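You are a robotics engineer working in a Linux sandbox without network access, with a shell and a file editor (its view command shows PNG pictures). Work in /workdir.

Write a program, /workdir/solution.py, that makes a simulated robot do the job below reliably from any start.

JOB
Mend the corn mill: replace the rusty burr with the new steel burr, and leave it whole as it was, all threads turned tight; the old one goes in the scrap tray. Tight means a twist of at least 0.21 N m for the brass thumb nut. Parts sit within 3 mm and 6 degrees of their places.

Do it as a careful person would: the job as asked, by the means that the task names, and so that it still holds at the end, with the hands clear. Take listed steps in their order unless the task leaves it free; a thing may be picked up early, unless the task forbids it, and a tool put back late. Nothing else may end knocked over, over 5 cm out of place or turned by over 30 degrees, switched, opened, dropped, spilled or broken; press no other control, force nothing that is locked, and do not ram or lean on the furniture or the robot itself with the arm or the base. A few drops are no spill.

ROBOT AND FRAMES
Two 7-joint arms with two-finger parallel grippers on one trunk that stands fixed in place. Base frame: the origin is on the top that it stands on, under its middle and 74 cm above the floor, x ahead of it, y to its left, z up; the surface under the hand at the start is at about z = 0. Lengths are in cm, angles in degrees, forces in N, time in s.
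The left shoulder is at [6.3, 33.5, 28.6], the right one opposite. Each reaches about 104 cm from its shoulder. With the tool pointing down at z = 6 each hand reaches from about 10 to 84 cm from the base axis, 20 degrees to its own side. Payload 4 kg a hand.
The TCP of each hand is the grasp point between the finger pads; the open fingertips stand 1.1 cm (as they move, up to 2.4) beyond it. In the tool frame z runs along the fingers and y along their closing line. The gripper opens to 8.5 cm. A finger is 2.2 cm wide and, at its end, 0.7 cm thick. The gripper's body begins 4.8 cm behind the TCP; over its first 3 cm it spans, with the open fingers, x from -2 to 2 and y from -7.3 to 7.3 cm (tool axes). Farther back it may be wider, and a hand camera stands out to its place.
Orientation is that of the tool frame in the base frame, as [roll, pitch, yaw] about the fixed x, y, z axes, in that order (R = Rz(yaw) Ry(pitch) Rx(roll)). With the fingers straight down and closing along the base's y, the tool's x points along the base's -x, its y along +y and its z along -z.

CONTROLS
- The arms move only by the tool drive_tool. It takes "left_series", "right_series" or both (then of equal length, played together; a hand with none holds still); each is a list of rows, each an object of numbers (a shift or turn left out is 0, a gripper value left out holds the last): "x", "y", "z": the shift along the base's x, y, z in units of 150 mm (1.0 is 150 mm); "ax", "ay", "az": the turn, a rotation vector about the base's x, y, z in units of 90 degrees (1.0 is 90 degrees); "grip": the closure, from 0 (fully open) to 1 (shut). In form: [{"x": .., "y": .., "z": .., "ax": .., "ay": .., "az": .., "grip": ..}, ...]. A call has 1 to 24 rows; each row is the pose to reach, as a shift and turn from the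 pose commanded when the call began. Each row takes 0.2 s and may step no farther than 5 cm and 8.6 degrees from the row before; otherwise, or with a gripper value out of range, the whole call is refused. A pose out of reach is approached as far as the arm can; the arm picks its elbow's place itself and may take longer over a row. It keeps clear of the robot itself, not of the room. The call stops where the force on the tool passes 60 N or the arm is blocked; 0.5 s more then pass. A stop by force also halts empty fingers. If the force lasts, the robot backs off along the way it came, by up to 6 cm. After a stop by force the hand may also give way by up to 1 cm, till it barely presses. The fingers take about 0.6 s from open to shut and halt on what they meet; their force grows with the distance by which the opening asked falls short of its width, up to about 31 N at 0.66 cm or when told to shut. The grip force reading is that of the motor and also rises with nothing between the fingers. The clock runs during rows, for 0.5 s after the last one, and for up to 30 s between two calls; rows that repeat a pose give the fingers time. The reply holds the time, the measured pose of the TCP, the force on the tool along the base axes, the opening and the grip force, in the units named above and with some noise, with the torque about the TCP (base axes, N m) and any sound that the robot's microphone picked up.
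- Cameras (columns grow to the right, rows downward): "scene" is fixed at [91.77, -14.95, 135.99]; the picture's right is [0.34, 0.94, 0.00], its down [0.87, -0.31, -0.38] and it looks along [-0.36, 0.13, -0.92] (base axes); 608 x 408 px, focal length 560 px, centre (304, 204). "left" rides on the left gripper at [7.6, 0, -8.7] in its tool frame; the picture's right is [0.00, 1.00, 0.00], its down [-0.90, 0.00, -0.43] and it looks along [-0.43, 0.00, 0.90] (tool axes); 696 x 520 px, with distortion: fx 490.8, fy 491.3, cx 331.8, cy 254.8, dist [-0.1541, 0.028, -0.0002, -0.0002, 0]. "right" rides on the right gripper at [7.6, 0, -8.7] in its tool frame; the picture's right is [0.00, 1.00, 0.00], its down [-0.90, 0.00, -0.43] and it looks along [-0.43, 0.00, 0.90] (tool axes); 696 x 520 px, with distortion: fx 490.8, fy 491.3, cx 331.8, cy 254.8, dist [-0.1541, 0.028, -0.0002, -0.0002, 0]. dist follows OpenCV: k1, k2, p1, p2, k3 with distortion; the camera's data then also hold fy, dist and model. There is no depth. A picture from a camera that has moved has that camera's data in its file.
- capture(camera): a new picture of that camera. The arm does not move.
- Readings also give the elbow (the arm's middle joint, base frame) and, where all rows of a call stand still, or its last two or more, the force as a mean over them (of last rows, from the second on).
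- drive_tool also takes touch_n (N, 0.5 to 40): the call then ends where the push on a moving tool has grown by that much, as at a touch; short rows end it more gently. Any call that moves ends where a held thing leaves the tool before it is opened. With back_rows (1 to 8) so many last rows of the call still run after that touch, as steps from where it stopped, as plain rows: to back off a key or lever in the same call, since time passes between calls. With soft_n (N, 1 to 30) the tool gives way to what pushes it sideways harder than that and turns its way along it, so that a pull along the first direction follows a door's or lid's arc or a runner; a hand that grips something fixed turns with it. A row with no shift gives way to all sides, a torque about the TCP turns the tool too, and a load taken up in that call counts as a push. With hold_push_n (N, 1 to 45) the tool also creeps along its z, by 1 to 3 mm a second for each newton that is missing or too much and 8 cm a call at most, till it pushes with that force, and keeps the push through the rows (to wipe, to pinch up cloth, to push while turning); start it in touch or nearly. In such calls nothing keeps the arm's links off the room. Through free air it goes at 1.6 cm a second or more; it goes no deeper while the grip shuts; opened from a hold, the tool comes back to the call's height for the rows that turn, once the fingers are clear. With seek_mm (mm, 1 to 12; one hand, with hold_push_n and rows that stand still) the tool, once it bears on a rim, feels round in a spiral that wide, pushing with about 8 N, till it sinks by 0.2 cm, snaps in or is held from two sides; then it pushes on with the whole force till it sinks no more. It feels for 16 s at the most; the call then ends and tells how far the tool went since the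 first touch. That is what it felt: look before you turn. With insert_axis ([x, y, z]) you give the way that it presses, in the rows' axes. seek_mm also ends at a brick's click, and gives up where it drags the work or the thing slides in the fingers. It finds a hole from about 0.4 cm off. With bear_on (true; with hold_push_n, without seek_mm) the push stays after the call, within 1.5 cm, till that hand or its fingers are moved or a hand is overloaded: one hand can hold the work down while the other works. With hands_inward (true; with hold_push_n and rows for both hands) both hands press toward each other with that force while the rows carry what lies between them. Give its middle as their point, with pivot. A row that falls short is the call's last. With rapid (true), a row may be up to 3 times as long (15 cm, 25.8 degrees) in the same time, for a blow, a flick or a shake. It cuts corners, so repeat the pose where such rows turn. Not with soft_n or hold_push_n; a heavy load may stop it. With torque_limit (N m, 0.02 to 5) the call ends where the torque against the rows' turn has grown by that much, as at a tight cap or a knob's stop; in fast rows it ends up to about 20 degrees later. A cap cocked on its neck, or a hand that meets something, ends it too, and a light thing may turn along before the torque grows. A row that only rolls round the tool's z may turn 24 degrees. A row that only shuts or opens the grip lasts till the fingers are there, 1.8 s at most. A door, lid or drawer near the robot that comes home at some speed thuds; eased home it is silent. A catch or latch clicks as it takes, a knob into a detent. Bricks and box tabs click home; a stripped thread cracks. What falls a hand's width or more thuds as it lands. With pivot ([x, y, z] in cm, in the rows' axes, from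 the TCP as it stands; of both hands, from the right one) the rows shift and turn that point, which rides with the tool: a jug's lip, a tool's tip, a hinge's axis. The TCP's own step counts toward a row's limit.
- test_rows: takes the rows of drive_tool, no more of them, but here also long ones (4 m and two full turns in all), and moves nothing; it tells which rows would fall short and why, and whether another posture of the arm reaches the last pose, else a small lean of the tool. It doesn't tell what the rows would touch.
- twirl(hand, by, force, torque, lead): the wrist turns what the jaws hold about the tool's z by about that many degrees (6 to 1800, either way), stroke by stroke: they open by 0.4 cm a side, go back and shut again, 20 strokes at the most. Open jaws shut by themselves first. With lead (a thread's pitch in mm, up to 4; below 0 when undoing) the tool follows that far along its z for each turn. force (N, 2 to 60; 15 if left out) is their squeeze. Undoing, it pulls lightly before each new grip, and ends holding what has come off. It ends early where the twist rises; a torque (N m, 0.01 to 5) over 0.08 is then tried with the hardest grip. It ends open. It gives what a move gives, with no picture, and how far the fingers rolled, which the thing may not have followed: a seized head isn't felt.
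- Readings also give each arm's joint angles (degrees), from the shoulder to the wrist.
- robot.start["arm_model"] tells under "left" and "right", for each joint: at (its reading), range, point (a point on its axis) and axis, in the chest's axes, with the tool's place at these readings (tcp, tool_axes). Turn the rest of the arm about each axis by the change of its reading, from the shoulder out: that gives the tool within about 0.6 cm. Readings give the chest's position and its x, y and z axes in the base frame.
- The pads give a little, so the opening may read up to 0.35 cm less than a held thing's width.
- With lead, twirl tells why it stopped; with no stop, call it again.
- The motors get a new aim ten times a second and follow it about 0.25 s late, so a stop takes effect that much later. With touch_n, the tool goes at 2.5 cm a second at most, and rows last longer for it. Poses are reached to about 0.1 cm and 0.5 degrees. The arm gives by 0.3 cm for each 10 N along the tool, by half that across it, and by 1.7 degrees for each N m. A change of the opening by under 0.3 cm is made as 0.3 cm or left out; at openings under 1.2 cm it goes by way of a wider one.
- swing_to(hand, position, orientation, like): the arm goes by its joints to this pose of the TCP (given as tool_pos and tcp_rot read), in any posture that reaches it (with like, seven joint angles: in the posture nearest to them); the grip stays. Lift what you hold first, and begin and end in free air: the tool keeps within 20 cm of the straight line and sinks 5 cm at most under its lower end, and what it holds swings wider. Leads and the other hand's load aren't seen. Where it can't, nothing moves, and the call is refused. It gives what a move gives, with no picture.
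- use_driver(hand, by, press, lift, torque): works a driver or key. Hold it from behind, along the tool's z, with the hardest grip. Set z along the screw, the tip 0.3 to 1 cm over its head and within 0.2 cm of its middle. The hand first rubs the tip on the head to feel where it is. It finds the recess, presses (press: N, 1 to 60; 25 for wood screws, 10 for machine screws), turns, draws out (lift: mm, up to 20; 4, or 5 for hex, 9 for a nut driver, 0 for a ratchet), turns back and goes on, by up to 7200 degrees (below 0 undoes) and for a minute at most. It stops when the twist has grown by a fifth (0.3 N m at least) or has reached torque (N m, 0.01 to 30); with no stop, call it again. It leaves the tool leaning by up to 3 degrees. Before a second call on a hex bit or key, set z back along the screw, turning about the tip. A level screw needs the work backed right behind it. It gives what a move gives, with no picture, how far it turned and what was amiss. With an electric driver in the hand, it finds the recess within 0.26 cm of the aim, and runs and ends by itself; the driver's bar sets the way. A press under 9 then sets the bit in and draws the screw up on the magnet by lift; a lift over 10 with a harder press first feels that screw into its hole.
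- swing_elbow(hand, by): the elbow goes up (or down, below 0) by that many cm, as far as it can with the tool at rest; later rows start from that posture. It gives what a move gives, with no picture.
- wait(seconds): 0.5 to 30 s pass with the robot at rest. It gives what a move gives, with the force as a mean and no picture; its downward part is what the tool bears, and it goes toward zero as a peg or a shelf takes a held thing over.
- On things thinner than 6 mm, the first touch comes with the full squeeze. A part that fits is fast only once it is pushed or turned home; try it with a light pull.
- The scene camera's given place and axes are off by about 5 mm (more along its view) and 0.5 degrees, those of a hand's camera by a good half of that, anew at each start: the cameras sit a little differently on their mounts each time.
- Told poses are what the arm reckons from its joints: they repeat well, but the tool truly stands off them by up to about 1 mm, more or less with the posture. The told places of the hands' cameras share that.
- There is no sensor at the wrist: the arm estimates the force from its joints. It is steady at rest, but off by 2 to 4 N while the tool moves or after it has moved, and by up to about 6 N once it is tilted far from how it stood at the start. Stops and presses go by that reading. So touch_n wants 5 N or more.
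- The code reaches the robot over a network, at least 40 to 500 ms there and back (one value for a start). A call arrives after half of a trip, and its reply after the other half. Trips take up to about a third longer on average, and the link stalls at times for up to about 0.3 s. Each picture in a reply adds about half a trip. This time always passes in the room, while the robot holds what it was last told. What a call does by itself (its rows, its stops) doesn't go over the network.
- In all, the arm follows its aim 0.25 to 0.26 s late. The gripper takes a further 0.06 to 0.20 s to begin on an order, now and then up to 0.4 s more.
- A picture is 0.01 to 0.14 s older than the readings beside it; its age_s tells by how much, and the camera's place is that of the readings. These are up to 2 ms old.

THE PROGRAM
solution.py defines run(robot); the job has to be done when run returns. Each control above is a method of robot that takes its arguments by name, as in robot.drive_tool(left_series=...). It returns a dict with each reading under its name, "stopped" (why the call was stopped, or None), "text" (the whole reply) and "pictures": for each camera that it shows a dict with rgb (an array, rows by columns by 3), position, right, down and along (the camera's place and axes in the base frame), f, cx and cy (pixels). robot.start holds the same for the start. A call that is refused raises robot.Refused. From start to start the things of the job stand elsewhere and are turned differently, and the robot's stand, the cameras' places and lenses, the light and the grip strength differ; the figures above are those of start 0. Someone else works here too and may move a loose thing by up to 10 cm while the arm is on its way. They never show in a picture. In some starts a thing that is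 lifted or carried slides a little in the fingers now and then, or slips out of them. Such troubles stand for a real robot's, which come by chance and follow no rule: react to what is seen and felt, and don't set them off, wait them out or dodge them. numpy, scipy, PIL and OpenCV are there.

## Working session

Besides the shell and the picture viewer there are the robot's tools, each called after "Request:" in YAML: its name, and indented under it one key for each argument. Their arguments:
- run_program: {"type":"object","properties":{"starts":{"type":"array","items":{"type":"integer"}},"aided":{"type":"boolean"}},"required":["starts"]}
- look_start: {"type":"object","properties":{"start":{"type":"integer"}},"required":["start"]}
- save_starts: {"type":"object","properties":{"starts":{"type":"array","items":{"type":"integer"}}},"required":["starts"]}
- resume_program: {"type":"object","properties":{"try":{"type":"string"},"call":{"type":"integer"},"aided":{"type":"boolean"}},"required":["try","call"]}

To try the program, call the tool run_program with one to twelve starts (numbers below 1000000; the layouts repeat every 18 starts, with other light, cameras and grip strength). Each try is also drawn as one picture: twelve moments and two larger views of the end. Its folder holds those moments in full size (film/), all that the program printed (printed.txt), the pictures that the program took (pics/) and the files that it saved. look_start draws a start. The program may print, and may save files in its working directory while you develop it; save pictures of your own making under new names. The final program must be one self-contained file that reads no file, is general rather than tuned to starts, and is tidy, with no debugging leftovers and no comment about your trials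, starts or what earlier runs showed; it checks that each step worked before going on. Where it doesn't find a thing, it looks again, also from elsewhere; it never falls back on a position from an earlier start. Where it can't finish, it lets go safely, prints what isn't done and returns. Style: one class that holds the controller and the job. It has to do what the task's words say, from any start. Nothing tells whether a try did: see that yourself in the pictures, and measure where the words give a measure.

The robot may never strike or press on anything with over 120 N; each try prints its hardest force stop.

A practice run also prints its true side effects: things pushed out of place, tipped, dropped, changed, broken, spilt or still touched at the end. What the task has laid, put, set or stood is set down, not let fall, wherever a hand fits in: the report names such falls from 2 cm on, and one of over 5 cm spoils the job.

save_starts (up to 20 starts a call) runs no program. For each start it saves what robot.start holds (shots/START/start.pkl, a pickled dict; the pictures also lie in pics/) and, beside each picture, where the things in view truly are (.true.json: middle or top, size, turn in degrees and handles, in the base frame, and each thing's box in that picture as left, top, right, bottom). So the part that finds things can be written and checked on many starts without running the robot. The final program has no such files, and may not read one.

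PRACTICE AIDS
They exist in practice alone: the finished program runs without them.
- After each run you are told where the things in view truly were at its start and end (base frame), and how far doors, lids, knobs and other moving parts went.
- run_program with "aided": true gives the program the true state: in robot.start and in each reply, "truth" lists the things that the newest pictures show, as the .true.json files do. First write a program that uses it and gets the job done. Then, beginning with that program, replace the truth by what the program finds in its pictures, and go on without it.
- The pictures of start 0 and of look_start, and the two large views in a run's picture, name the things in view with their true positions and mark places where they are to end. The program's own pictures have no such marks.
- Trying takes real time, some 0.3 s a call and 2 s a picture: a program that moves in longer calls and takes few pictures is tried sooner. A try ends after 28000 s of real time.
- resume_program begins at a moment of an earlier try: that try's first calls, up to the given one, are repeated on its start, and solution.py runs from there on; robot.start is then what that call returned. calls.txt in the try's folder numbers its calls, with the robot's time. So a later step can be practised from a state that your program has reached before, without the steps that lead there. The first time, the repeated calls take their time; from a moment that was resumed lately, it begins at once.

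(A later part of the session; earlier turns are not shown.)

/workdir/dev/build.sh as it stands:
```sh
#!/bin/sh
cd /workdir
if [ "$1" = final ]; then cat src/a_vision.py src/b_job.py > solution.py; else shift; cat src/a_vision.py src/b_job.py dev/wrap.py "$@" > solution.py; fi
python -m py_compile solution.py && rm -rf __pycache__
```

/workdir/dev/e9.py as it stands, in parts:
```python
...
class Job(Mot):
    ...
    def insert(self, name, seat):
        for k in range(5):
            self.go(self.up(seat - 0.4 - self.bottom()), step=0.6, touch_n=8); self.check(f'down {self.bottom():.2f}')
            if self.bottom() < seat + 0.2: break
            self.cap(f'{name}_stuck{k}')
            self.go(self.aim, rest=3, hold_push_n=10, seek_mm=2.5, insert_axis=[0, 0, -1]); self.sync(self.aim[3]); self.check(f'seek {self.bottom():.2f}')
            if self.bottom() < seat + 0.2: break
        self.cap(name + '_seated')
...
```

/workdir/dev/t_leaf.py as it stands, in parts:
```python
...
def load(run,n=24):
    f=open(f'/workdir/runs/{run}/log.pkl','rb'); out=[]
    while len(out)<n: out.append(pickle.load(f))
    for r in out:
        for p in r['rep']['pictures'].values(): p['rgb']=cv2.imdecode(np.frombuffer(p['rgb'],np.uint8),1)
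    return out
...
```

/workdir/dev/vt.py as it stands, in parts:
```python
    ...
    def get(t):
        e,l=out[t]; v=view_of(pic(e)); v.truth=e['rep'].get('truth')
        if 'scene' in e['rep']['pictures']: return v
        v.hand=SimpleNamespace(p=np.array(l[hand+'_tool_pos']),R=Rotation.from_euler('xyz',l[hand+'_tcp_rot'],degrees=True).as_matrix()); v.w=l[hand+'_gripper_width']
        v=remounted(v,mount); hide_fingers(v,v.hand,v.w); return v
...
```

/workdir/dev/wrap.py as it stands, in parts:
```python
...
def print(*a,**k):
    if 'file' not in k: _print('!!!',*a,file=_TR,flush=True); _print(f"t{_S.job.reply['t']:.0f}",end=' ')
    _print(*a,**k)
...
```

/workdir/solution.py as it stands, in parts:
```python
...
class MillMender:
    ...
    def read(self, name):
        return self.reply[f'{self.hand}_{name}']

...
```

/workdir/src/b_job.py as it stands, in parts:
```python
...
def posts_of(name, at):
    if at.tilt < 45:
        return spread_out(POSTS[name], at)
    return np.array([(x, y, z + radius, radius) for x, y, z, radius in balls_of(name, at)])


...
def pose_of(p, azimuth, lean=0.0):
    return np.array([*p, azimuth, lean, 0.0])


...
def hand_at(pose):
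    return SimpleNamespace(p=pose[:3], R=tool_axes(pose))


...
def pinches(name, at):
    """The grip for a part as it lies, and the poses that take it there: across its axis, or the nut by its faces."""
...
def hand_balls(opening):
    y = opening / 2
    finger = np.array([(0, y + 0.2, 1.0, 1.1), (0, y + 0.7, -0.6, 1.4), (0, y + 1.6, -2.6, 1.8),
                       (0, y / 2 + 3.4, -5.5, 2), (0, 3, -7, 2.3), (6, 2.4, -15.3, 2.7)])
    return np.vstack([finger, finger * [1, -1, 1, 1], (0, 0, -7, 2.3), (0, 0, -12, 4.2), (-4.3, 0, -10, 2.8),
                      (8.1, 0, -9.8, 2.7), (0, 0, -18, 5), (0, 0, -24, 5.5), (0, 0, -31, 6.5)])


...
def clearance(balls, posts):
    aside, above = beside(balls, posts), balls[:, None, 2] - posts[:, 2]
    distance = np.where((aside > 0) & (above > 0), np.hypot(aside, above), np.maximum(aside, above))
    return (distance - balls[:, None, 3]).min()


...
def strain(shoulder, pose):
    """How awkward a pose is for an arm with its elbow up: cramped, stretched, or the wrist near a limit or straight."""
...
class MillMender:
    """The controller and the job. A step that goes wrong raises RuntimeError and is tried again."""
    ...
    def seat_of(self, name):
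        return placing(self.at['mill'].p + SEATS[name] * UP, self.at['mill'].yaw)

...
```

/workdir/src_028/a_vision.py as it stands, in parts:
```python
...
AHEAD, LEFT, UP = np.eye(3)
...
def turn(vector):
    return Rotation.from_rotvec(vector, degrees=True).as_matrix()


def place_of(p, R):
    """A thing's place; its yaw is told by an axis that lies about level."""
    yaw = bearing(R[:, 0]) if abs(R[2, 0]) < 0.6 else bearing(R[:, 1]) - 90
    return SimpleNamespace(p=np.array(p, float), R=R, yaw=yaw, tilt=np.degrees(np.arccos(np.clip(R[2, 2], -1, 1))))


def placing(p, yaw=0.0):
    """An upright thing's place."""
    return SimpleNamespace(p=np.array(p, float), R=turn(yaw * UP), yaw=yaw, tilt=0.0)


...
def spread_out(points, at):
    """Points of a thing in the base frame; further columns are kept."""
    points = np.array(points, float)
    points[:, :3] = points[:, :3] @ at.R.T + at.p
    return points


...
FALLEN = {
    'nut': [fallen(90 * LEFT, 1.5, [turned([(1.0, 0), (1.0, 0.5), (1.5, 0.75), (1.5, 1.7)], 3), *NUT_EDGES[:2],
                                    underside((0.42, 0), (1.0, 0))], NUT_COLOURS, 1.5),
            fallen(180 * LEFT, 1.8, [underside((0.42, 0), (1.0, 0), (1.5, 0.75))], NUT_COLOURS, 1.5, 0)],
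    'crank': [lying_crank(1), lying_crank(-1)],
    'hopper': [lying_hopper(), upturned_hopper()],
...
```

Request:
run_program:
  starts: [100,110,108,92,101,103,93,109]
  aided: true

```text
start 100: the program ran to its end; ended at 433 s after 280 calls; force stops 0; side effects: none; picture: runs/029_start100/film.png
truly, at the start (base frame, cm): steel burr middle [26.2, -12.5, 1.1], turned -32.0 degrees; mill hopper middle [17.0, -17.0, 10.0], turned 90.0 degrees; mill crank middle [17.0, -12.1, 16.7], turned 90.0 degrees; brass thumb nut middle [17.0, -17.0, 16.5], turned 90.0 degrees; rusty burr middle [17.0, -17.0, 7.3], turned 90.0 degrees; scrap top [14.6, 9.8, 0.4], turned -79.0 degrees
truly, at the end (base frame, cm): steel burr middle [26.2, -12.5, 1.1], turned -32.0 degrees; mill hopper middle [17.0, -17.0, 10.0], turned 90.0 degrees; mill crank middle [-1.5, 14.5, 2.7], turned 55.0 degrees; brass thumb nut middle [-1.9, -13.9, 0.9], turned -92.0 degrees; rusty burr middle [17.0, -17.0, 7.3], turned 90.0 degrees; scrap top [14.6, 9.8, 0.4], turned -79.0 degrees; scrap tray middle [14.6, 9.8, 1.3], turned -79.0 degrees; leaflet middle [-22.1, -7.5, 13.3], turned 80.0 degrees
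t138 Trouble: dropped nut
t175 RESULT nut True  42s [([-1.9, -13.9, 0.9], 0)]
t192 Trouble: dropped crank
t248 Trouble: the fingers did not close on the crank
t383 Trouble: the crank has moved
t433 RESULT crank True  258s [([-1.5, 14.5, 2.7], 0)]
t433 end

start 110: the program ran to its end; ended at 313 s after 138 calls; force stops 0; side effects: none; picture: runs/029_start110/film.png
truly, at the start (base frame, cm): steel burr middle [40.7, 13.4, 1.1], turned -77.0 degrees; mill hopper middle [49.5, 4.2, 10.0], turned 45.0 degrees; mill crank middle [53.0, 7.7, 16.7], turned 45.0 degrees; brass thumb nut middle [49.5, 4.2, 16.5], turned 45.0 degrees; rusty burr middle [49.5, 4.2, 7.3], turned 45.0 degrees; scrap top [68.2, 19.8, 0.4], turned 69.0 degrees; leaflet middle [21.5, 17.8, 13.3], turned 41.0 degrees
truly, at the end (base frame, cm): steel burr middle [40.7, 13.4, 1.1], turned -77.0 degrees; mill hopper middle [49.5, 4.2, 10.0], turned 45.0 degrees; mill crank middle [42.9, -14.4, 2.7], turned -134.0 degrees; brass thumb nut middle [34.5, 9.2, 0.9], turned -180.0 degrees; rusty burr middle [49.5, 4.2, 7.3], turned 45.0 degrees; scrap top [68.2, 19.8, 0.4], turned 69.0 degrees; leaflet middle [21.1, 18.1, 13.3], turned 42.0 degrees
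t161 Trouble: dropped nut
t218 RESULT nut True  61s [([34.5, 9.2, 0.9], 0)]
t255 Trouble: dropped crank
t312 RESULT crank True  95s [([42.9, -14.4, 2.7], 0)]
t312 end

start 108: the program ran to its end; ended at 324 s after 182 calls; force stops 0; side effects: none; picture: runs/029_start108/film.png
truly, at the start (base frame, cm): steel burr middle [43.7, 14.8, 1.1], turned 132.0 degrees; mill hopper middle [42.4, -2.8, 10.0], turned 45.0 degrees; mill crank middle [45.9, 0.6, 16.7], turned 45.0 degrees; brass thumb nut middle [42.4, -2.8, 16.5], turned 45.0 degrees; rusty burr middle [42.4, -2.8, 7.3], turned 45.0 degrees; scrap top [62.2, 19.3, 0.4], turned 50.0 degrees; leaflet middle [21.2, 18.6, 13.3], turned 36.0 degrees
truly, at the end (base frame, cm): steel burr middle [43.7, 14.8, 1.1], turned 132.0 degrees; mill hopper middle [42.4, -2.8, 10.0], turned 45.0 degrees; mill crank middle [38.1, -18.0, 2.7], turned -12.0 degrees; brass thumb nut middle [35.4, 8.2, 0.9], turned -45.0 degrees; rusty burr middle [42.4, -2.8, 7.3], turned 45.0 degrees; scrap top [62.2, 19.3, 0.4], turned 50.0 degrees; leaflet middle [21.2, 18.6, 13.3], turned 36.0 degrees
t142 Trouble: dropped nut
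t188 RESULT nut True  50s [([35.4, 8.2, 0.9], 0)]
t215 Trouble: dropped crank
t324 RESULT crank True  136s [([38.1, -18.0, 2.7], 0)]
t324 end

start 92: the program ran to its end; ended at 220 s after 119 calls; force stops 0; side effects: none; picture: runs/029_start92/film.png
truly, at the start (base frame, cm): steel burr middle [40.7, 13.4, 1.1], turned -77.0 degrees; mill hopper middle [49.5, 4.3, 10.0], turned 45.0 degrees; mill crank middle [53.0, 7.7, 16.7], turned 45.0 degrees; brass thumb nut middle [49.5, 4.3, 16.5], turned 45.0 degrees; rusty burr middle [49.5, 4.3, 7.3], turned 45.0 degrees; scrap top [68.2, 19.9, 0.4], turned 69.0 degrees; leaflet middle [21.5, 17.8, 13.3], turned 41.0 degrees
truly, at the end (base frame, cm): steel burr middle [40.7, 13.4, 1.1], turned -77.0 degrees; mill hopper middle [49.5, 4.3, 10.0], turned 45.0 degrees; mill crank middle [40.7, 15.5, 1.7], turned 17.0 degrees; brass thumb nut middle [32.5, 5.2, 0.9], turned -39.0 degrees; rusty burr middle [49.5, 4.3, 7.3], turned 45.0 degrees; scrap top [68.2, 19.9, 0.4], turned 69.0 degrees
t142 Trouble: dropped nut
t176 RESULT nut True  39s [([32.5, 5.2, 0.9], 0)]
t193 Trouble: dropped crank
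t214 Trouble: the arm finds no way there
t215 Trouble: the arm finds no way there
t216 Trouble: the arm finds no way there
t217 Trouble: the arm finds no way there
t218 Trouble: the arm finds no way there
t219 Trouble: the arm finds no way there
t220 Trouble: the arm finds no way there
t220 RESULT crank False  44s [([40.7, 15.5, 1.7], 78)]
t220 end

start 101: the program ran to its end; ended at 582 s after 331 calls; force stops 0; side effects: none; picture: runs/029_start101/film.png
truly, at the start (base frame, cm): steel burr middle [48.0, -36.3, 1.1], turned 92.0 degrees; mill hopper middle [43.0, -27.0, 10.0], turned 0.0 degrees; mill crank middle [47.9, -27.0, 16.7], turned 0.0 degrees; brass thumb nut middle [43.0, -27.0, 16.5], turned 0.0 degrees; rusty burr middle [43.0, -27.0, 7.3], turned 0.0 degrees; scrap top [70.1, -22.5, 0.4], turned 34.0 degrees; leaflet middle [49.8, 13.7, 13.3], turned 18.0 degrees
truly, at the end (base frame, cm): steel burr middle [43.0, -27.0, 7.3], turned 60.0 degrees; mill hopper middle [43.0, -27.0, 10.0], turned -1.0 degrees; mill crank middle [47.9, -27.1, 16.7], turned -2.0 degrees; brass thumb nut middle [43.0, -27.0, 16.5], turned -9.0 degrees; rusty burr middle [69.9, -22.6, 1.5], turned 20.0 degrees; scrap top [70.1, -22.5, 0.4], turned 34.0 degrees
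t230 Trouble: the rusty burr has slipped out of the fingers
t315 Trouble: the hopper has moved
t362 Trouble: the crank has slipped out of the fingers
t582 The mill is mended.
t582 cpu 40

start 103: the program ran to its end; ended at 601 s after 297 calls; force stops 0; side effects: none; picture: runs/029_start103/film.png
truly, at the start (base frame, cm): steel burr middle [21.0, -2.7, 1.1], turned 166.0 degrees; mill hopper middle [17.0, -17.0, 10.0], turned 90.0 degrees; mill crank middle [17.0, -12.1, 16.7], turned 90.0 degrees; brass thumb nut middle [17.0, -17.0, 16.5], turned 90.0 degrees; rusty burr middle [17.0, -17.0, 7.3], turned 90.0 degrees; scrap top [16.3, 15.7, 0.4], turned 77.0 degrees
truly, at the end (base frame, cm): steel burr middle [17.0, -17.0, 7.3], turned -30.0 degrees; mill hopper middle [17.0, -17.0, 10.0], turned 90.0 degrees; mill crank middle [17.1, -12.1, 16.7], turned 89.0 degrees; brass thumb nut middle [17.0, -17.0, 16.5], turned 160.0 degrees; rusty burr middle [16.1, 15.6, 1.5], turned 30.0 degrees; scrap top [16.3, 15.7, 0.4], turned 77.0 degrees; scrap tray middle [16.3, 15.7, 1.3], turned 77.0 degrees
t600 The mill is mended.
t600 cpu 30

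start 93: the program ran to its end; ended at 732 s after 375 calls; force stops 0; side effects: none; picture: runs/029_start93/film.png
truly, at the start (base frame, cm): steel burr middle [55.3, 2.9, 1.1], turned -92.0 degrees; mill hopper middle [42.4, -2.8, 10.0], turned 45.0 degrees; mill crank middle [45.9, 0.7, 16.7], turned 45.0 degrees; brass thumb nut middle [42.4, -2.8, 16.5], turned 45.0 degrees; rusty burr middle [42.4, -2.8, 7.3], turned 45.0 degrees; scrap top [67.4, 15.9, 0.4], turned 83.0 degrees; leaflet middle [25.2, 15.7, 13.3], turned 50.0 degrees
truly, at the end (base frame, cm): steel burr middle [42.5, -2.8, 7.3], turned 165.0 degrees; mill hopper middle [42.4, -2.8, 10.0], turned 44.0 degrees; mill crank middle [46.0, 0.6, 16.7], turned 43.0 degrees; brass thumb nut middle [42.4, -2.8, 16.5], turned -159.0 degrees; rusty burr middle [67.4, 15.7, 1.5], turned 10.0 degrees; scrap top [67.4, 15.9, 0.4], turned 83.0 degrees; leaflet middle [25.2, 15.7, 13.3], turned 50.0 degrees
t242 Trouble: the hopper has slipped out of the fingers
t251 Trouble: the arm finds no way there
t306 Trouble: the hopper has slipped out of the fingers
t312 Trouble: the arm finds no way there
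t731 The mill is mended.
t731 cpu 46

start 109: the program ran to its end; ended at 558 s after 306 calls; force stops 0; side effects: none; picture: runs/029_start109/film.png
truly, at the start (base frame, cm): steel burr middle [50.7, -37.2, 1.1], turned 46.0 degrees; mill hopper middle [43.0, -27.0, 10.0], turned 0.0 degrees; mill crank middle [47.9, -27.0, 16.7], turned 0.0 degrees; brass thumb nut middle [43.0, -27.0, 16.5], turned 0.0 degrees; rusty burr middle [43.0, -27.0, 7.3], turned 0.0 degrees; scrap top [69.5, -23.3, 0.4], turned -31.0 degrees; leaflet middle [46.1, 15.1, 13.3], turned 12.0 degrees
truly, at the end (base frame, cm): steel burr middle [43.0, -27.1, 7.3], turned -120.0 degrees; mill hopper middle [43.0, -27.0, 10.0], turned 0.0 degrees; mill crank middle [47.9, -27.2, 16.7], turned -2.0 degrees; brass thumb nut middle [43.0, -27.0, 16.5], turned -10.0 degrees; rusty burr middle [69.5, -23.3, 1.5], turned 20.0 degrees; scrap top [69.5, -23.3, 0.4], turned -31.0 degrees
t232 Trouble: the rusty burr has slipped out of the fingers
t558 The mill is mended.
t558 cpu 32
```

```bash
cd /workdir; cat > dev/t_lm.py <<'E'
import pickle,sys
def recs(d):
    f=open(d+'/log.pkl','rb')
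    while True:
        try: yield pickle.load(f)
        except EOFError: return
for d in sys.argv[1:]:
    print(d); last=None; lastn=0
    for r in recs(d):
        T=[t for t in (r['rep'].get('truth') or []) if t['name']=='leaflet']
        if T and r['rep'].get('pictures'):
            c=(tuple(T[0]['centre']),T[0]['yaw'])
            if c!=last: print('  ',lastn,'->',r['n'],r['tag'],c)
            last=c; lastn=r['n']
E
python dev/t_lm.py runs/029_start110 runs/028_start110 runs/029_start92 runs/029_start108 runs/029_start93 runs/029_start100
```

```text
runs/029_start110
   0 -> 0 start ((21.5, 17.8, 13.3), 41.0)
   16 -> 55 lay_aside.set_right.nut_is_shut_in.where.look_down_on:nut ((21.4, 18.0, 13.3), 41.0)
   83 -> 92 lay_aside.set_right.awkward.where.look_down_on:crank ((21.1, 18.1, 13.3), 42.0)
runs/028_start110
   0 -> 0 start ((21.5, 17.8, 13.3), 41.0)
   82 -> 91 lay_aside.set_right.awkward.where.look_down_on:crank ((21.4, 17.9, 13.3), 41.0)
   109 -> 116 lay_aside.set_right.awkward.where.look_down_on:hopper ((21.0, 18.4, 13.3), 40.0)
runs/029_start92
   0 -> 0 start ((21.5, 17.8, 13.3), 41.0)
   82 -> 89 lay_aside.set_right.awkward.where.look_down_on:crank ((21.4, 17.9, 13.3), 41.0)
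runs/029_start108
   0 -> 0 start ((21.2, 18.6, 13.3), 36.0)
runs/029_start93
   0 -> 0 start ((25.2, 15.7, 13.3), 50.0)
runs/029_start100
   0 -> 6 measure_mill ((-21.8, -7.6, 13.3), 80.0)
   83 -> 90 lay_aside.set_right.awkward.where.look_down_on:crank ((-22.1, -7.5, 13.3), 80.0)
```

```bash
cd /workdir && awk '/DROP crank/{f=1} f{print; n++} /RESULT crank/{exit}' runs/029_start92/trace.txt | sed 's/lay_aside.set_right.//' | cut -c1-250 | head -20; grep -n "fit leaflet\|SPOT" runs/029_start92/trace.txt runs/029_start110/trace.txt
```

```text
   DROP crank row 8 47.36 17.66 21.38 169.73 -3.30 -0.26
84 t192 lay_aside.carry_aside._carry2.carry.travel.move._series2:crank  [47.02 18.55 13.77 | 165 -3.4 -0.3] F-0 2 -0 Mz-0.03 w2.45 J35 67 -63 48 59 87 89 e46  ['heard: thud']
85 t193 lay_aside.carry_aside._carry2.carry.travel.move._series2.jaws:crank  [47.02 18.53 13.74 | 165 -3.4 -0.3] F-0 3 0 Mz-0.03 w0.0 J35 67 -63 48 58 87 89 e46  
!!! Trouble: dropped crank
86 t194 recover.jaws  [47.02 18.54 13.74 | 165 -3.4 -0.3] F-0 3 0 Mz-0.03 w0.99 J35 67 -63 48 59 87 89 e46  
87 t195 recover.move  [47.00 18.60 20.80 | 165 -3.4 -0.3] F1 2 -1 Mz0.05 w0.99 J38 63 -63 39 56 95 94 e48  
88 t198 awkward.where.look_down_on.travel.move:crank  [43.50 9.36 32.76 | 84 20.0 -0.1] F-0 1 -2 Mz0.06 w8.53 J7 39 -68 74 30 70 16 e62  
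89 PIC awkward.where.look_down_on:crank
      fit crank [34.90 16.48 1.41] yaw 17.0 tilt 85.7 e0.60 c1.00 ERR -0.35 -0.17 0.26 yaw -0.0 true tilt 78
90 t204 awkward.where.glimpse.look_down_on.travel.move:crank  [39.84 10.13 18.79 | 86 20.0 -0.1] F-1 1 -1 Mz0.04 w8.53 J9 44 -61 94 38 48 7 e60  
91 PIC awkward.where.glimpse.look_down_on:crank
      fit crank [35.16 16.50 1.30] yaw 17.5 tilt 82.0 e0.46 c1.00 ERR -0.06 -0.08 -0.02 yaw 0.5 true tilt 78
92 t209 pinch_as_it_lies.reach_for.travel.regroup.move:crank  [42.19 8.68 41.01 | 86 20.0 -0.1] F0 2 -2 Mz-0.02 w8.53 J9 36 -70 62 28 83 18 e63  
93 t214 pinch_as_it_lies.reach_for.travel.regroup.swing_over:crank swing_to [55.11 9.92 45.97 | 42 24.8 -0.1] F-0 1 -1 Mz0.0 w8.53 J50 32 24 40 -16 84 7 e64  
!!! Trouble: the arm finds no way there
94 t215 pinch_as_it_lies.reach_for.travel.regroup.swing_over:crank swing_to [55.10 9.94 45.99 | 42 24.8 -0.1] F-0 2 -1 Mz0.01 w8.53 J50 32 24 40 -16 84 7 e64  
!!! Trouble: the arm finds no way there
95 t216 pinch_as_it_lies.reach_for.travel.regroup.swing_over:crank swing_to [55.10 9.94 46.00 | 42 24.8 -0.1] F-0 2 -1 Mz0.01 w8.53 J50 32 24 40 -16 84 7 e64  
!!! Trouble: the arm finds no way there
96 t217 pinch_as_it_lies.reach_for.travel.regroup.swing_over:crank swing_to [55.10 9.93 46.00 | 42 24.8 -0.1] F-0 2 -1 Mz0.0 w8.53 J50 32 24 40 -16 84 7 e64  
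runs/029_start92/trace.txt:2:      fit leaflet [28.02 11.89 0.00] yaw 39.5 tilt 0.0 e0.71 c0.77 ERR 0.19 1.38 0.00 yaw -1.5 true tilt 0.0
runs/029_start92/trace.txt:19:      fit leaflet [27.71 10.78 0.00] yaw 41.0 tilt 0.0 e0.63 c0.95 ERR -0.13 0.26 0.00 yaw -0.0 true tilt 0.0
runs/029_start92/trace.txt:20:   SPOT nut 32 5 0 45
runs/029_start92/trace.txt:21:   SPOT hopper 32 -7 0 45
runs/029_start92/trace.txt:22:   SPOT crank 44 19 0 -15
runs/029_start110/trace.txt:2:      fit leaflet [26.25 12.24 0.00] yaw 40.8 tilt 0.0 e0.60 c0.67 ERR -1.58 1.73 0.00 yaw -0.2 true tilt 0.0
runs/029_start110/trace.txt:19:      fit leaflet [27.55 10.87 0.00] yaw 40.6 tilt 0.0 e0.51 c0.89 ERR -0.28 0.35 0.00 yaw -0.4 true tilt 0.0
runs/029_start110/trace.txt:20:   SPOT nut 32 5 0 45
runs/029_start110/trace.txt:21:   SPOT hopper 32 -7 0 45
runs/029_start110/trace.txt:22:   SPOT crank 46 19 0 -15
runs/029_start110/trace.txt:84:   SPOT nut 34 9 0 45
runs/029_start110/trace.txt:137:   SPOT crank 46 -11 0 225
```

```bash
cd /workdir && cat src/a_vision.py src/b_job.py > /tmp/sol.py && cat > /tmp/t92.py <<'E'
import sys; sys.path.insert(0,'/tmp')
from sol import *
class R: start={}
J=MillMender(R()); J.hand='right'; J.shoulder=np.array([6.3,-33.5,28.6]); J.aim=pose_of([40,10,19],86,20)
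J.at['mill']=placing((49.5,4.3,0),45)
for n in('hopper','rusty burr'): J.at[n]=J.seat_of(n)
J.at['steel burr']=placing((40.7,13.4,0)); J.at['leaflet']=placing((27.71,10.78,0),41); J.at['nut']=placing((32.5,5.2,0)); J.at['tray']=placing((68.2,19.9,0),69)
for side in (1,-1):
    th=FALLEN['crank'][0 if side==1 else 1]
    at=place_of([35.16,16.5,1.3],turn(17.5*UP)@th.rest.R); J.at['crank']=at
    print('knob',(at.p+at.R@[10,0,3.5]).round(1))
    for kind in('crank','crank arm'):
        g,poses=pinches(kind,at); body=hand_balls(g.opening+1)
        for p in poses:
            rooms={n:round(float(clearance(spread_out(body,hand_at(p)),posts_of(n,a))),1) for n,a in J.at.items() if n!='crank'}
            print(kind,p.round(0),{k:v for k,v in rooms.items() if v<1},round(float(strain(J.shoulder,p)),1))
E
python /tmp/t92.py
```

```text
knob [45.7 16.2  1.8]
crank [ 45.  17.   3. 108. -35.   0.] {'steel burr': -0.9, 'leaflet': -3.7} 14.1
crank [ 46.  17.   3. 108. -15.   0.] {'steel burr': -0.9, 'leaflet': -1.0} 1.4
crank [ 46.  16.   3. 108.   0.   0.] {'hopper': -0.5, 'steel burr': -1.0} 0.0
crank [ 46.  16.   3. 108.  15.   0.] {'hopper': -3.1, 'steel burr': -1.0} 0.0
crank [ 46.  15.   3. 108.  30.   0.] {'mill': -2.7, 'hopper': -5.3, 'rusty burr': -1.6, 'steel burr': -1.1} 0.0
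crank [ 46.  15.   3. 108.  45.   0.] {'mill': -4.5, 'hopper': -7.7, 'rusty burr': -4.3, 'steel burr': -1.1} 0.0
crank [ 46.  15.   3. 288. -35.   0.] {'mill': -4.4, 'hopper': -8.3, 'rusty burr': -4.7, 'steel burr': -1.1} 12.6
crank [ 46.  16.   3. 288. -15.   0.] {'mill': -1.8, 'hopper': -4.2, 'rusty burr': -0.5, 'steel burr': -1.0} 11.0
crank [ 46.  16.   3. 288.   0.   0.] {'mill': 0.9, 'hopper': -1.7, 'steel burr': -1.0} 9.9
crank [ 46.  17.   3. 288.  15.   0.] {'hopper': 0.4, 'steel burr': -0.9} 10.4
crank [ 46.  17.   3. 288.  30.   0.] {'steel burr': -0.9, 'leaflet': -1.3} 18.9
crank [ 45.  17.   3. 288.  45.   0.] {'steel burr': -0.9, 'leaflet': -3.0} 30.1
crank arm [ 40.  18.   3.  18. -35.   0.] {'steel burr': -1.4, 'leaflet': -1.5} 17.0
crank arm [ 39.  17.   3.  18. -15.   0.] {'steel burr': -1.4, 'leaflet': -1.6} 0.6
crank arm [39. 17.  3. 18.  0.  0.] {'steel burr': -1.4, 'leaflet': -1.5} 0.0
crank arm [39. 17.  3. 18. 15.  0.] {'steel burr': -1.4, 'leaflet': -2.2} 0.0
crank arm [38. 17.  3. 18. 30.  0.] {'steel burr': -1.4, 'leaflet': -2.3} 0.1
crank arm [38. 17.  3. 18. 45.  0.] {'steel burr': -1.4, 'leaflet': -3.5} 2.2
crank arm [ 38.  17.   3. 198. -35.   0.] {'steel burr': -1.4, 'leaflet': -3.5} 0.3
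crank arm [ 39.  17.   3. 198. -15.   0.] {'steel burr': -1.4, 'leaflet': -2.2} 0.4
crank arm [ 39.  17.   3. 198.   0.   0.] {'steel burr': -1.4, 'leaflet': -1.5} 0.6
crank arm [ 39.  17.   3. 198.  15.   0.] {'steel burr': -1.4, 'leaflet': -1.6} 1.4
crank arm [ 40.  18.   3. 198.  30.   0.] {'steel burr': -1.4, 'leaflet': -1.5} 13.4
crank arm [ 40.  18.   3. 198.  45.   0.] {'steel burr': -1.4, 'leaflet': -1.3} 28.7
knob [43.7 22.8  1.8]
crank [ 43.  24.   3. 108. -35.   0.] {'leaflet': -3.4} 23.8
crank [ 44.  23.   3. 108. -15.   0.] {'leaflet': -2.7} 6.2
crank [ 44.  23.   3. 108.   0.   0.] {'leaflet': -1.5} 0.9
crank [ 44.  22.   3. 108.  15.   0.] {'leaflet': -1.1} 0.0
crank [ 44.  22.   3. 108.  30.   0.] {'hopper': 0.9, 'leaflet': -1.0} 0.0
crank [ 44.  22.   3. 108.  45.   0.] {'mill': -3.0, 'hopper': -1.5, 'leaflet': -0.9} 0.0
crank [ 44.  22.   3. 288. -35.   0.] {'mill': -1.4, 'hopper': -2.7, 'rusty burr': 0.8, 'leaflet': -0.9} 11.5
crank [ 44.  22.   3. 288. -15.   0.] {'hopper': -0.2, 'leaflet': -1.1} 10.1
crank [ 44.  23.   3. 288.   0.   0.] {'leaflet': -1.5} 10.1
crank [ 44.  23.   3. 288.  15.   0.] {'leaflet': -1.6} 14.6
crank [ 43.  24.   3. 288.  30.   0.] {'leaflet': -3.2} 26.7
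crank [ 43.  24.   3. 288.  45.   0.] {'leaflet': -2.8} 42.2
crank arm [ 40.  18.   3.  18. -35.   0.] {'steel burr': -1.3, 'leaflet': -2.1} 17.5
crank arm [ 39.  18.   3.  18. -15.   0.] {'steel burr': -1.3, 'leaflet': -2.0} 0.8
crank arm [39. 18.  3. 18.  0.  0.] {'steel burr': -1.3, 'leaflet': -2.2} 0.0
crank arm [38. 18.  3. 18. 15.  0.] {'steel burr': -1.2, 'leaflet': -2.7} 0.0
crank arm [38. 18.  3. 18. 30.  0.] {'steel burr': -1.2, 'leaflet': -2.8} 0.0
crank arm [38. 18.  3. 18. 45.  0.] {'steel burr': -1.2, 'leaflet': -4.1} 1.9
crank arm [ 38.  18.   3. 198. -35.   0.] {'steel burr': -1.2, 'leaflet': -3.9} 0.2
crank arm [ 38.  18.   3. 198. -15.   0.] {'steel burr': -1.2, 'leaflet': -2.7} 0.4
crank arm [ 39.  18.   3. 198.   0.   0.] {'steel burr': -1.3, 'leaflet': -2.2} 0.6
crank arm [ 39.  18.   3. 198.  15.   0.] {'steel burr': -1.3, 'leaflet': -2.0} 1.5
crank arm [ 39.  18.   3. 198.  30.   0.] {'steel burr': -1.3, 'leaflet': -2.1} 13.8
crank arm [ 40.  18.   3. 198.  45.   0.] {'steel burr': -1.3, 'leaflet': -1.9} 29.2
```

```bash
cd /workdir && ls runs/029_start92/pics | tail -3; cat dev/t_slips.py | head -30
```

```text
132_right.png
136_right.json
136_right.png
import glob,re,sys,collections
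tot=collections.Counter()
for f in sorted(glob.glob('/workdir/runs/*/trace.txt')):
    run=f.split('/')[-2]
    if int(run[:3])<12: continue
    L=open(f).read().split('\n')
    for i,l in enumerate(L):
        m=re.match(r'!!! Trouble: (?:the (.*) has slipped|dropped (.*))',l)
        if not m: continue
        name=m.group(1) or m.group(2); real=bool(m.group(1))
        prev=[x for x in L[:i] if re.match(r'\d+ t\d+',x)][-1]
        pos=re.search(r'\[(.*?) \|',prev).group(1)
        nxt=[x for x in L[i:i+40] if x.strip().startswith('fit '+name) and 'ERR' in x]
        out='?'
        if nxt:
            a=re.search(r'\[(.*?)\].*ERR (\S+) (\S+) (\S+) .*true tilt (\S+)',nxt[0]); p=[float(x) for x in a.group(1).split()]; e=[float(a.group(k)) for k in (2,3,4)]
            t=[round(x-y) for x,y in zip(p,e)]; out=f'{t} tilt {a.group(5)}'+(' FLOOR' if t[2]<-20 else '')
        tot[(name,real,'FLOOR' in out)]+=1
        if name in sys.argv[1:] and (real or 'FLOOR' in out): print(run,'real' if real else 'exp',name,prev.split()[2][-28:],pos,'->',out)
for k in sorted(tot): print(k,tot[k])
```

```bash
cd /workdir && sh dev/build.sh final && rm -rf src_028 && cp -r src src_030 && awk 'length>120{print FILENAME": "FNR}' solution.py; python -m pyflakes solution.py 2>&1 | head; python - <<'E'
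import ast,re
s=open('/workdir/solution.py').read(); t=ast.parse(s)
names=[n.name for n in ast.walk(t) if isinstance(n,(ast.FunctionDef,ast.ClassDef))]
names+=[x.id for n in t.body if isinstance(n,ast.Assign) for tg in n.targets for x in ast.walk(tg) if isinstance(x,ast.Name)]
print([n for n in names if len(re.findall(r'\b'+n+r'\b',s))<2])
print(re.findall(r'open\(|truth|pickle|import \w+',s))
E
md5sum solution.py; wc -l solution.py
```

```text
python3.13: No module named pyflakes
['__init__']
['import SimpleNamespace', 'import cv2', 'import numpy', 'import Rotation']
7ba94eb6340986d219b089b0298c615f  solution.py
1603 solution.py
```

Request:
run_program:
  starts: [201,202,203,204,205,206,207,208,209,210,211,212]

```text
start 201: the program ran to its end; ended at 439 s after 263 calls; force stops 0; side effects: none; picture: runs/030_start201/film.png
truly, at the start (base frame, cm): steel burr middle [55.3, 2.9, 1.1], turned -92.0 degrees; mill hopper middle [42.4, -2.8, 10.0], turned 45.0 degrees; mill crank middle [45.9, 0.6, 16.7], turned 45.0 degrees; brass thumb nut middle [42.4, -2.8, 16.5], turned 45.0 degrees; rusty burr middle [42.4, -2.8, 7.3], turned 45.0 degrees; scrap top [67.4, 15.9, 0.4], turned 83.0 degrees; leaflet middle [25.2, 15.7, 13.3], turned 50.0 degrees
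truly, at the end (base frame, cm): steel burr middle [42.5, -2.8, 7.3], turned -75.0 degrees; mill hopper middle [42.5, -2.8, 10.0], turned 45.0 degrees; mill crank middle [46.0, 0.5, 16.7], turned 43.0 degrees; brass thumb nut middle [42.4, -2.8, 16.5], turned -87.0 degrees; rusty burr middle [67.3, 15.8, 1.5], turned -10.0 degrees; scrap top [67.4, 15.9, 0.4], turned 83.0 degrees; leaflet middle [25.2, 15.7, 13.3], turned 50.0 degrees
The mill is mended.

start 202: the program ran to its end; ended at 468 s after 267 calls; force stops 0; side effects: none; picture: runs/030_start202/film.png
truly, at the start (base frame, cm): steel burr middle [62.4, -12.4, 1.1], turned -3.0 degrees; mill hopper middle [53.0, -27.0, 10.0], turned 0.0 degrees; mill crank middle [57.9, -27.0, 16.7], turned 0.0 degrees; brass thumb nut middle [53.0, -27.0, 16.5], turned 0.0 degrees; rusty burr middle [53.0, -27.0, 7.3], turned 0.0 degrees; scrap top [77.7, -30.2, 0.4], turned 0.0 degrees; leaflet middle [54.1, 15.4, 13.3], turned 12.0 degrees
truly, at the end (base frame, cm): steel burr middle [53.0, -27.0, 7.3], turned 0.0 degrees; mill hopper middle [53.0, -27.0, 10.0], turned 0.0 degrees; mill crank middle [57.9, -27.1, 16.7], turned -2.0 degrees; brass thumb nut middle [53.0, -27.0, 16.5], turned 108.0 degrees; rusty burr middle [77.5, -30.1, 1.5], turned 20.0 degrees; scrap top [77.7, -30.2, 0.4], turned 0.0 degrees
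The mill is mended.

start 203: the program ran to its end; ended at 515 s after 267 calls; force stops 0; side effects: none; picture: runs/030_start203/film.png
truly, at the start (base frame, cm): steel burr middle [53.5, -35.9, 1.1], turned -42.0 degrees; mill hopper middle [43.0, -27.0, 10.0], turned 0.0 degrees; mill crank middle [47.9, -27.0, 16.7], turned 0.0 degrees; brass thumb nut middle [43.0, -27.0, 16.5], turned 0.0 degrees; rusty burr middle [43.0, -27.0, 7.3], turned 0.0 degrees; scrap top [72.1, -18.8, 0.4], turned -19.0 degrees; leaflet middle [53.5, 5.4, 13.3], turned -12.0 degrees
truly, at the end (base frame, cm): steel burr middle [43.0, -27.1, 7.3], turned -61.0 degrees; mill hopper middle [43.0, -27.1, 10.0], turned 0.0 degrees; mill crank middle [47.9, -27.2, 16.7], turned -2.0 degrees; brass thumb nut middle [43.0, -27.0, 16.5], turned -163.0 degrees; rusty burr middle [72.0, -18.8, 1.5], turned -10.0 degrees; scrap top [72.1, -18.8, 0.4], turned -19.0 degrees; leaflet middle [53.5, 5.4, 13.3], turned -12.0 degrees
Trouble: the crank has moved
The mill is mended.

start 204: the program ran to its end; ended at 530 s after 298 calls; force stops 0; side effects: none; picture: runs/030_start204/film.png
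truly, at the start (base frame, cm): steel burr middle [67.1, -35.2, 1.1], turned -121.0 degrees; mill hopper middle [53.0, -27.0, 10.0], turned 0.0 degrees; mill crank middle [57.9, -27.0, 16.7], turned 0.0 degrees; brass thumb nut middle [53.0, -27.0, 16.5], turned 0.0 degrees; rusty burr middle [53.0, -27.0, 7.3], turned 0.0 degrees; scrap top [83.5, -18.6, 0.4], turned -30.0 degrees; leaflet middle [55.3, 10.6, 13.3], turned 19.0 degrees
truly, at the end (base frame, cm): steel burr middle [53.0, -26.9, 7.3], turned -120.0 degrees; mill hopper middle [53.0, -27.0, 10.0], turned 0.0 degrees; mill crank middle [57.9, -27.1, 16.7], turned -2.0 degrees; brass thumb nut middle [53.0, -27.0, 16.5], turned 3.0 degrees; rusty burr middle [83.4, -18.7, 1.5], turned -50.0 degrees; scrap top [83.5, -18.6, 0.4], turned -30.0 degrees; leaflet middle [55.3, 10.6, 13.3], turned 19.0 degrees
The mill is mended.

start 205: the program ran to its end; ended at 552 s after 263 calls; force stops 0; side effects: none; picture: runs/030_start205/film.png
truly, at the start (base frame, cm): steel burr middle [58.7, -28.4, 1.1], turned -14.0 degrees; mill hopper middle [43.0, -27.0, 10.0], turned 0.0 degrees; mill crank middle [47.9, -27.0, 16.7], turned 0.0 degrees; brass thumb nut middle [43.0, -27.0, 16.5], turned 0.0 degrees; rusty burr middle [43.0, -27.0, 7.3], turned 0.0 degrees; scrap top [74.9, -29.9, 0.4], turned -37.0 degrees; leaflet middle [53.1, 7.0, 13.3], turned -14.0 degrees
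truly, at the end (base frame, cm): steel burr middle [43.0, -27.0, 7.3], turned 0.0 degrees; mill hopper middle [43.0, -27.0, 10.0], turned 0.0 degrees; mill crank middle [47.9, -27.2, 16.7], turned -2.0 degrees; brass thumb nut middle [43.0, -27.0, 16.5], turned -162.0 degrees; rusty burr middle [74.6, -30.1, 1.5], turned -20.0 degrees; scrap top [74.9, -29.9, 0.4], turned -37.0 degrees; leaflet middle [53.1, 7.0, 13.3], turned -14.0 degrees
The mill is mended.

start 206: the program ran to its end; ended at 491 s after 261 calls; force stops 0; side effects: none; picture: runs/030_start206/film.png
truly, at the start (base frame, cm): steel burr middle [54.2, -12.4, 1.1], turned -76.0 degrees; mill hopper middle [53.0, -27.0, 10.0], turned 0.0 degrees; mill crank middle [57.9, -27.0, 16.7], turned 0.0 degrees; brass thumb nut middle [53.0, -27.0, 16.5], turned 0.0 degrees; rusty burr middle [53.0, -27.0, 7.3], turned 0.0 degrees; scrap top [79.0, -22.1, 0.4], turned 10.0 degrees; leaflet middle [55.1, 6.2, 13.3], turned -6.0 degrees
truly, at the end (base frame, cm): steel burr middle [53.0, -27.1, 7.3], turned -120.0 degrees; mill hopper middle [53.0, -27.0, 10.0], turned 0.0 degrees; mill crank middle [57.9, -27.1, 16.7], turned -1.0 degrees; brass thumb nut middle [53.0, -27.0, 16.5], turned -175.0 degrees; rusty burr middle [78.9, -22.0, 1.5], turned -30.0 degrees; scrap top [79.0, -22.1, 0.4], turned 10.0 degrees; leaflet middle [55.1, 6.2, 13.3], turned -6.0 degrees
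The mill is mended.

start 207: the program ran to its end; ended at 616 s after 398 calls; force stops 0; side effects: none; picture: runs/030_start207/film.png
truly, at the start (base frame, cm): steel burr middle [57.8, -27.8, 1.1], turned 33.0 degrees; mill hopper middle [43.0, -27.0, 10.0], turned 0.0 degrees; mill crank middle [47.9, -27.0, 16.7], turned 0.0 degrees; brass thumb nut middle [43.0, -27.0, 16.5], turned 0.0 degrees; rusty burr middle [43.0, -27.0, 7.3], turned 0.0 degrees; scrap top [73.1, -32.3, 0.4], turned 3.0 degrees; leaflet middle [45.5, 4.6, 13.3], turned -20.0 degrees
truly, at the end (base frame, cm): steel burr middle [43.0, -27.1, 7.3], turned 60.0 degrees; mill hopper middle [43.1, -27.0, 10.0], turned 0.0 degrees; mill crank middle [47.9, -27.2, 16.7], turned -2.0 degrees; brass thumb nut middle [43.0, -27.0, 16.5], turned -81.0 degrees; rusty burr middle [72.9, -32.4, 1.5], turned 0.0 degrees; scrap top [73.1, -32.3, 0.4], turned 3.0 degrees; leaflet middle [45.5, 4.6, 13.3], turned -20.0 degrees
Trouble: the nut has slipped out of the fingers
Trouble: the nut has slipped out of the fingers
Trouble: the hopper has moved
Trouble: the crank has slipped out of the fingers
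The mill is mended.

start 208: the program ran to its end; ended at 444 s after 268 calls; force stops 0; side effects: none; picture: runs/030_start208/film.png
truly, at the start (base frame, cm): steel burr middle [26.2, -12.5, 1.1], turned -32.0 degrees; mill hopper middle [17.0, -17.0, 10.0], turned 90.0 degrees; mill crank middle [17.0, -12.1, 16.7], turned 90.0 degrees; brass thumb nut middle [17.0, -17.0, 16.5], turned 90.0 degrees; rusty burr middle [17.0, -17.0, 7.3], turned 90.0 degrees; scrap top [14.6, 9.8, 0.4], turned -79.0 degrees
truly, at the end (base frame, cm): steel burr middle [17.0, -17.0, 7.3], turned -30.0 degrees; mill hopper middle [17.0, -17.0, 10.0], turned 91.0 degrees; mill crank middle [17.2, -12.1, 16.7], turned 88.0 degrees; brass thumb nut middle [17.0, -17.0, 16.5], turned -129.0 degrees; rusty burr middle [14.6, 9.9, 1.5], turned 60.0 degrees; scrap top [14.6, 9.8, 0.4], turned -79.0 degrees; scrap tray middle [14.6, 9.8, 1.3], turned -79.0 degrees
The mill is mended.

start 209: the program ran to its end; ended at 430 s after 269 calls; force stops 0; side effects: none; picture: runs/030_start209/film.png
truly, at the start (base frame, cm): steel burr middle [48.0, -36.3, 1.1], turned 92.0 degrees; mill hopper middle [43.0, -27.0, 10.0], turned 0.0 degrees; mill crank middle [47.9, -27.0, 16.7], turned 0.0 degrees; brass thumb nut middle [43.0, -27.0, 16.5], turned 0.0 degrees; rusty burr middle [43.0, -27.0, 7.3], turned 0.0 degrees; scrap top [70.1, -22.5, 0.4], turned 34.0 degrees; leaflet middle [49.8, 13.7, 13.3], turned 18.0 degrees
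truly, at the end (base frame, cm): steel burr middle [42.9, -27.0, 7.3], turned 60.0 degrees; mill hopper middle [43.0, -27.1, 10.0], turned 0.0 degrees; mill crank middle [47.9, -27.2, 16.7], turned -2.0 degrees; brass thumb nut middle [43.0, -27.0, 16.5], turned -161.0 degrees; rusty burr middle [69.9, -22.4, 1.5], turned 0.0 degrees; scrap top [70.1, -22.5, 0.4], turned 34.0 degrees; scrap tray middle [70.1, -22.5, 1.3], turned 34.0 degrees
The mill is mended.

start 210: the program ran to its end; ended at 401 s after 268 calls; force stops 0; side effects: none; picture: runs/030_start210/film.png
truly, at the start (base frame, cm): steel burr middle [57.8, -24.3, 1.1], turned 36.0 degrees; mill hopper middle [43.0, -27.0, 10.0], turned 0.0 degrees; mill crank middle [47.9, -27.0, 16.7], turned 0.0 degrees; brass thumb nut middle [43.0, -27.0, 16.5], turned 0.0 degrees; rusty burr middle [43.0, -27.0, 7.3], turned 0.0 degrees; scrap top [72.1, -31.9, 0.4], turned -21.0 degrees; leaflet middle [44.4, 8.6, 13.3], turned -19.0 degrees
truly, at the end (base frame, cm): steel burr middle [43.0, -27.0, 7.3], turned 60.0 degrees; mill hopper middle [43.0, -27.1, 10.0], turned 0.0 degrees; mill crank middle [47.9, -27.1, 16.7], turned -1.0 degrees; brass thumb nut middle [43.0, -27.0, 16.5], turned -172.0 degrees; rusty burr middle [72.0, -32.0, 1.5], turned -20.0 degrees; scrap top [72.1, -31.9, 0.4], turned -21.0 degrees; leaflet middle [44.4, 8.6, 13.3], turned -19.0 degrees
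Trouble: the hopper has moved
The mill is mended.

start 211: the program ran to its end; ended at 584 s after 283 calls; force stops 0; side effects: none; picture: runs/030_start211/film.png
truly, at the start (base frame, cm): steel burr middle [21.0, -2.7, 1.1], turned 166.0 degrees; mill hopper middle [17.0, -17.0, 10.0], turned 90.0 degrees; mill crank middle [17.0, -12.1, 16.7], turned 90.0 degrees; brass thumb nut middle [17.0, -17.0, 16.5], turned 90.0 degrees; rusty burr middle [17.0, -17.0, 7.3], turned 90.0 degrees; scrap top [16.3, 15.7, 0.4], turned 77.0 degrees
truly, at the end (base frame, cm): steel burr middle [17.0, -17.0, 7.3], turned -150.0 degrees; mill hopper middle [17.0, -17.0, 10.0], turned 90.0 degrees; mill crank middle [17.1, -12.1, 16.7], turned 88.0 degrees; brass thumb nut middle [17.0, -17.0, 16.5], turned 68.0 degrees; rusty burr middle [16.3, 15.7, 1.5], turned 30.0 degrees; scrap top [16.3, 15.7, 0.4], turned 77.0 degrees; scrap tray middle [16.3, 15.7, 1.3], turned 77.0 degrees
Trouble: the crank has slipped out of the fingers
The mill is mended.

start 212: the program ran to its end; ended at 470 s after 269 calls; force stops 0; side effects: none; picture: runs/030_start212/film.png
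truly, at the start (base frame, cm): steel burr middle [53.5, -34.3, 1.1], turned -46.0 degrees; mill hopper middle [43.0, -27.0, 10.0], turned 0.0 degrees; mill crank middle [47.9, -27.0, 16.7], turned 0.0 degrees; brass thumb nut middle [43.0, -27.0, 16.5], turned 0.0 degrees; rusty burr middle [43.0, -27.0, 7.3], turned 0.0 degrees; scrap top [68.0, -16.9, 0.4], turned 137.0 degrees; leaflet middle [44.4, 15.5, 13.3], turned 10.0 degrees; scrap tray middle [68.0, -16.9, 1.3], turned 137.0 degrees
truly, at the end (base frame, cm): steel burr middle [43.0, -27.0, 7.3], turned -60.0 degrees; mill hopper middle [43.1, -27.0, 10.0], turned 0.0 degrees; mill crank middle [47.9, -27.1, 16.7], turned -2.0 degrees; brass thumb nut middle [43.0, -27.0, 16.5], turned -161.0 degrees; rusty burr middle [68.0, -16.8, 1.5], turned 10.0 degrees; scrap top [68.0, -16.9, 0.4], turned 137.0 degrees
The mill is mended.
```

```bash
cd /workdir; ls runs/030_start207; for d in runs/030_start2*; do echo $d; grep -i twirl $d/calls.txt | cut -c1-260; done
```

```text
calls.txt
film
film.png
pics
printed.txt
solution.py
runs/030_start201
253 420.1 s twirl
254 432.0 s twirl
runs/030_start202
257 446.8 s twirl
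258 460.5 s twirl
runs/030_start203
257 492.6 s twirl
258 504.7 s twirl
runs/030_start204
288 510.2 s twirl
289 522.0 s twirl
runs/030_start205
253 526.1 s twirl
254 538.3 s twirl
runs/030_start206
251 469.2 s twirl
252 481.2 s twirl
runs/030_start207
388 595.5 s twirl
389 607.4 s twirl
runs/030_start208
258 426.2 s twirl
259 438.1 s twirl
runs/030_start209
259 412.9 s twirl
260 424.4 s twirl
runs/030_start210
258 382.7 s twirl
259 394.2 s twirl
runs/030_start211
272 548.0 s twirl
273 570.9 s twirl
runs/030_start212
259 449.3 s twirl
260 461.3 s twirl
```

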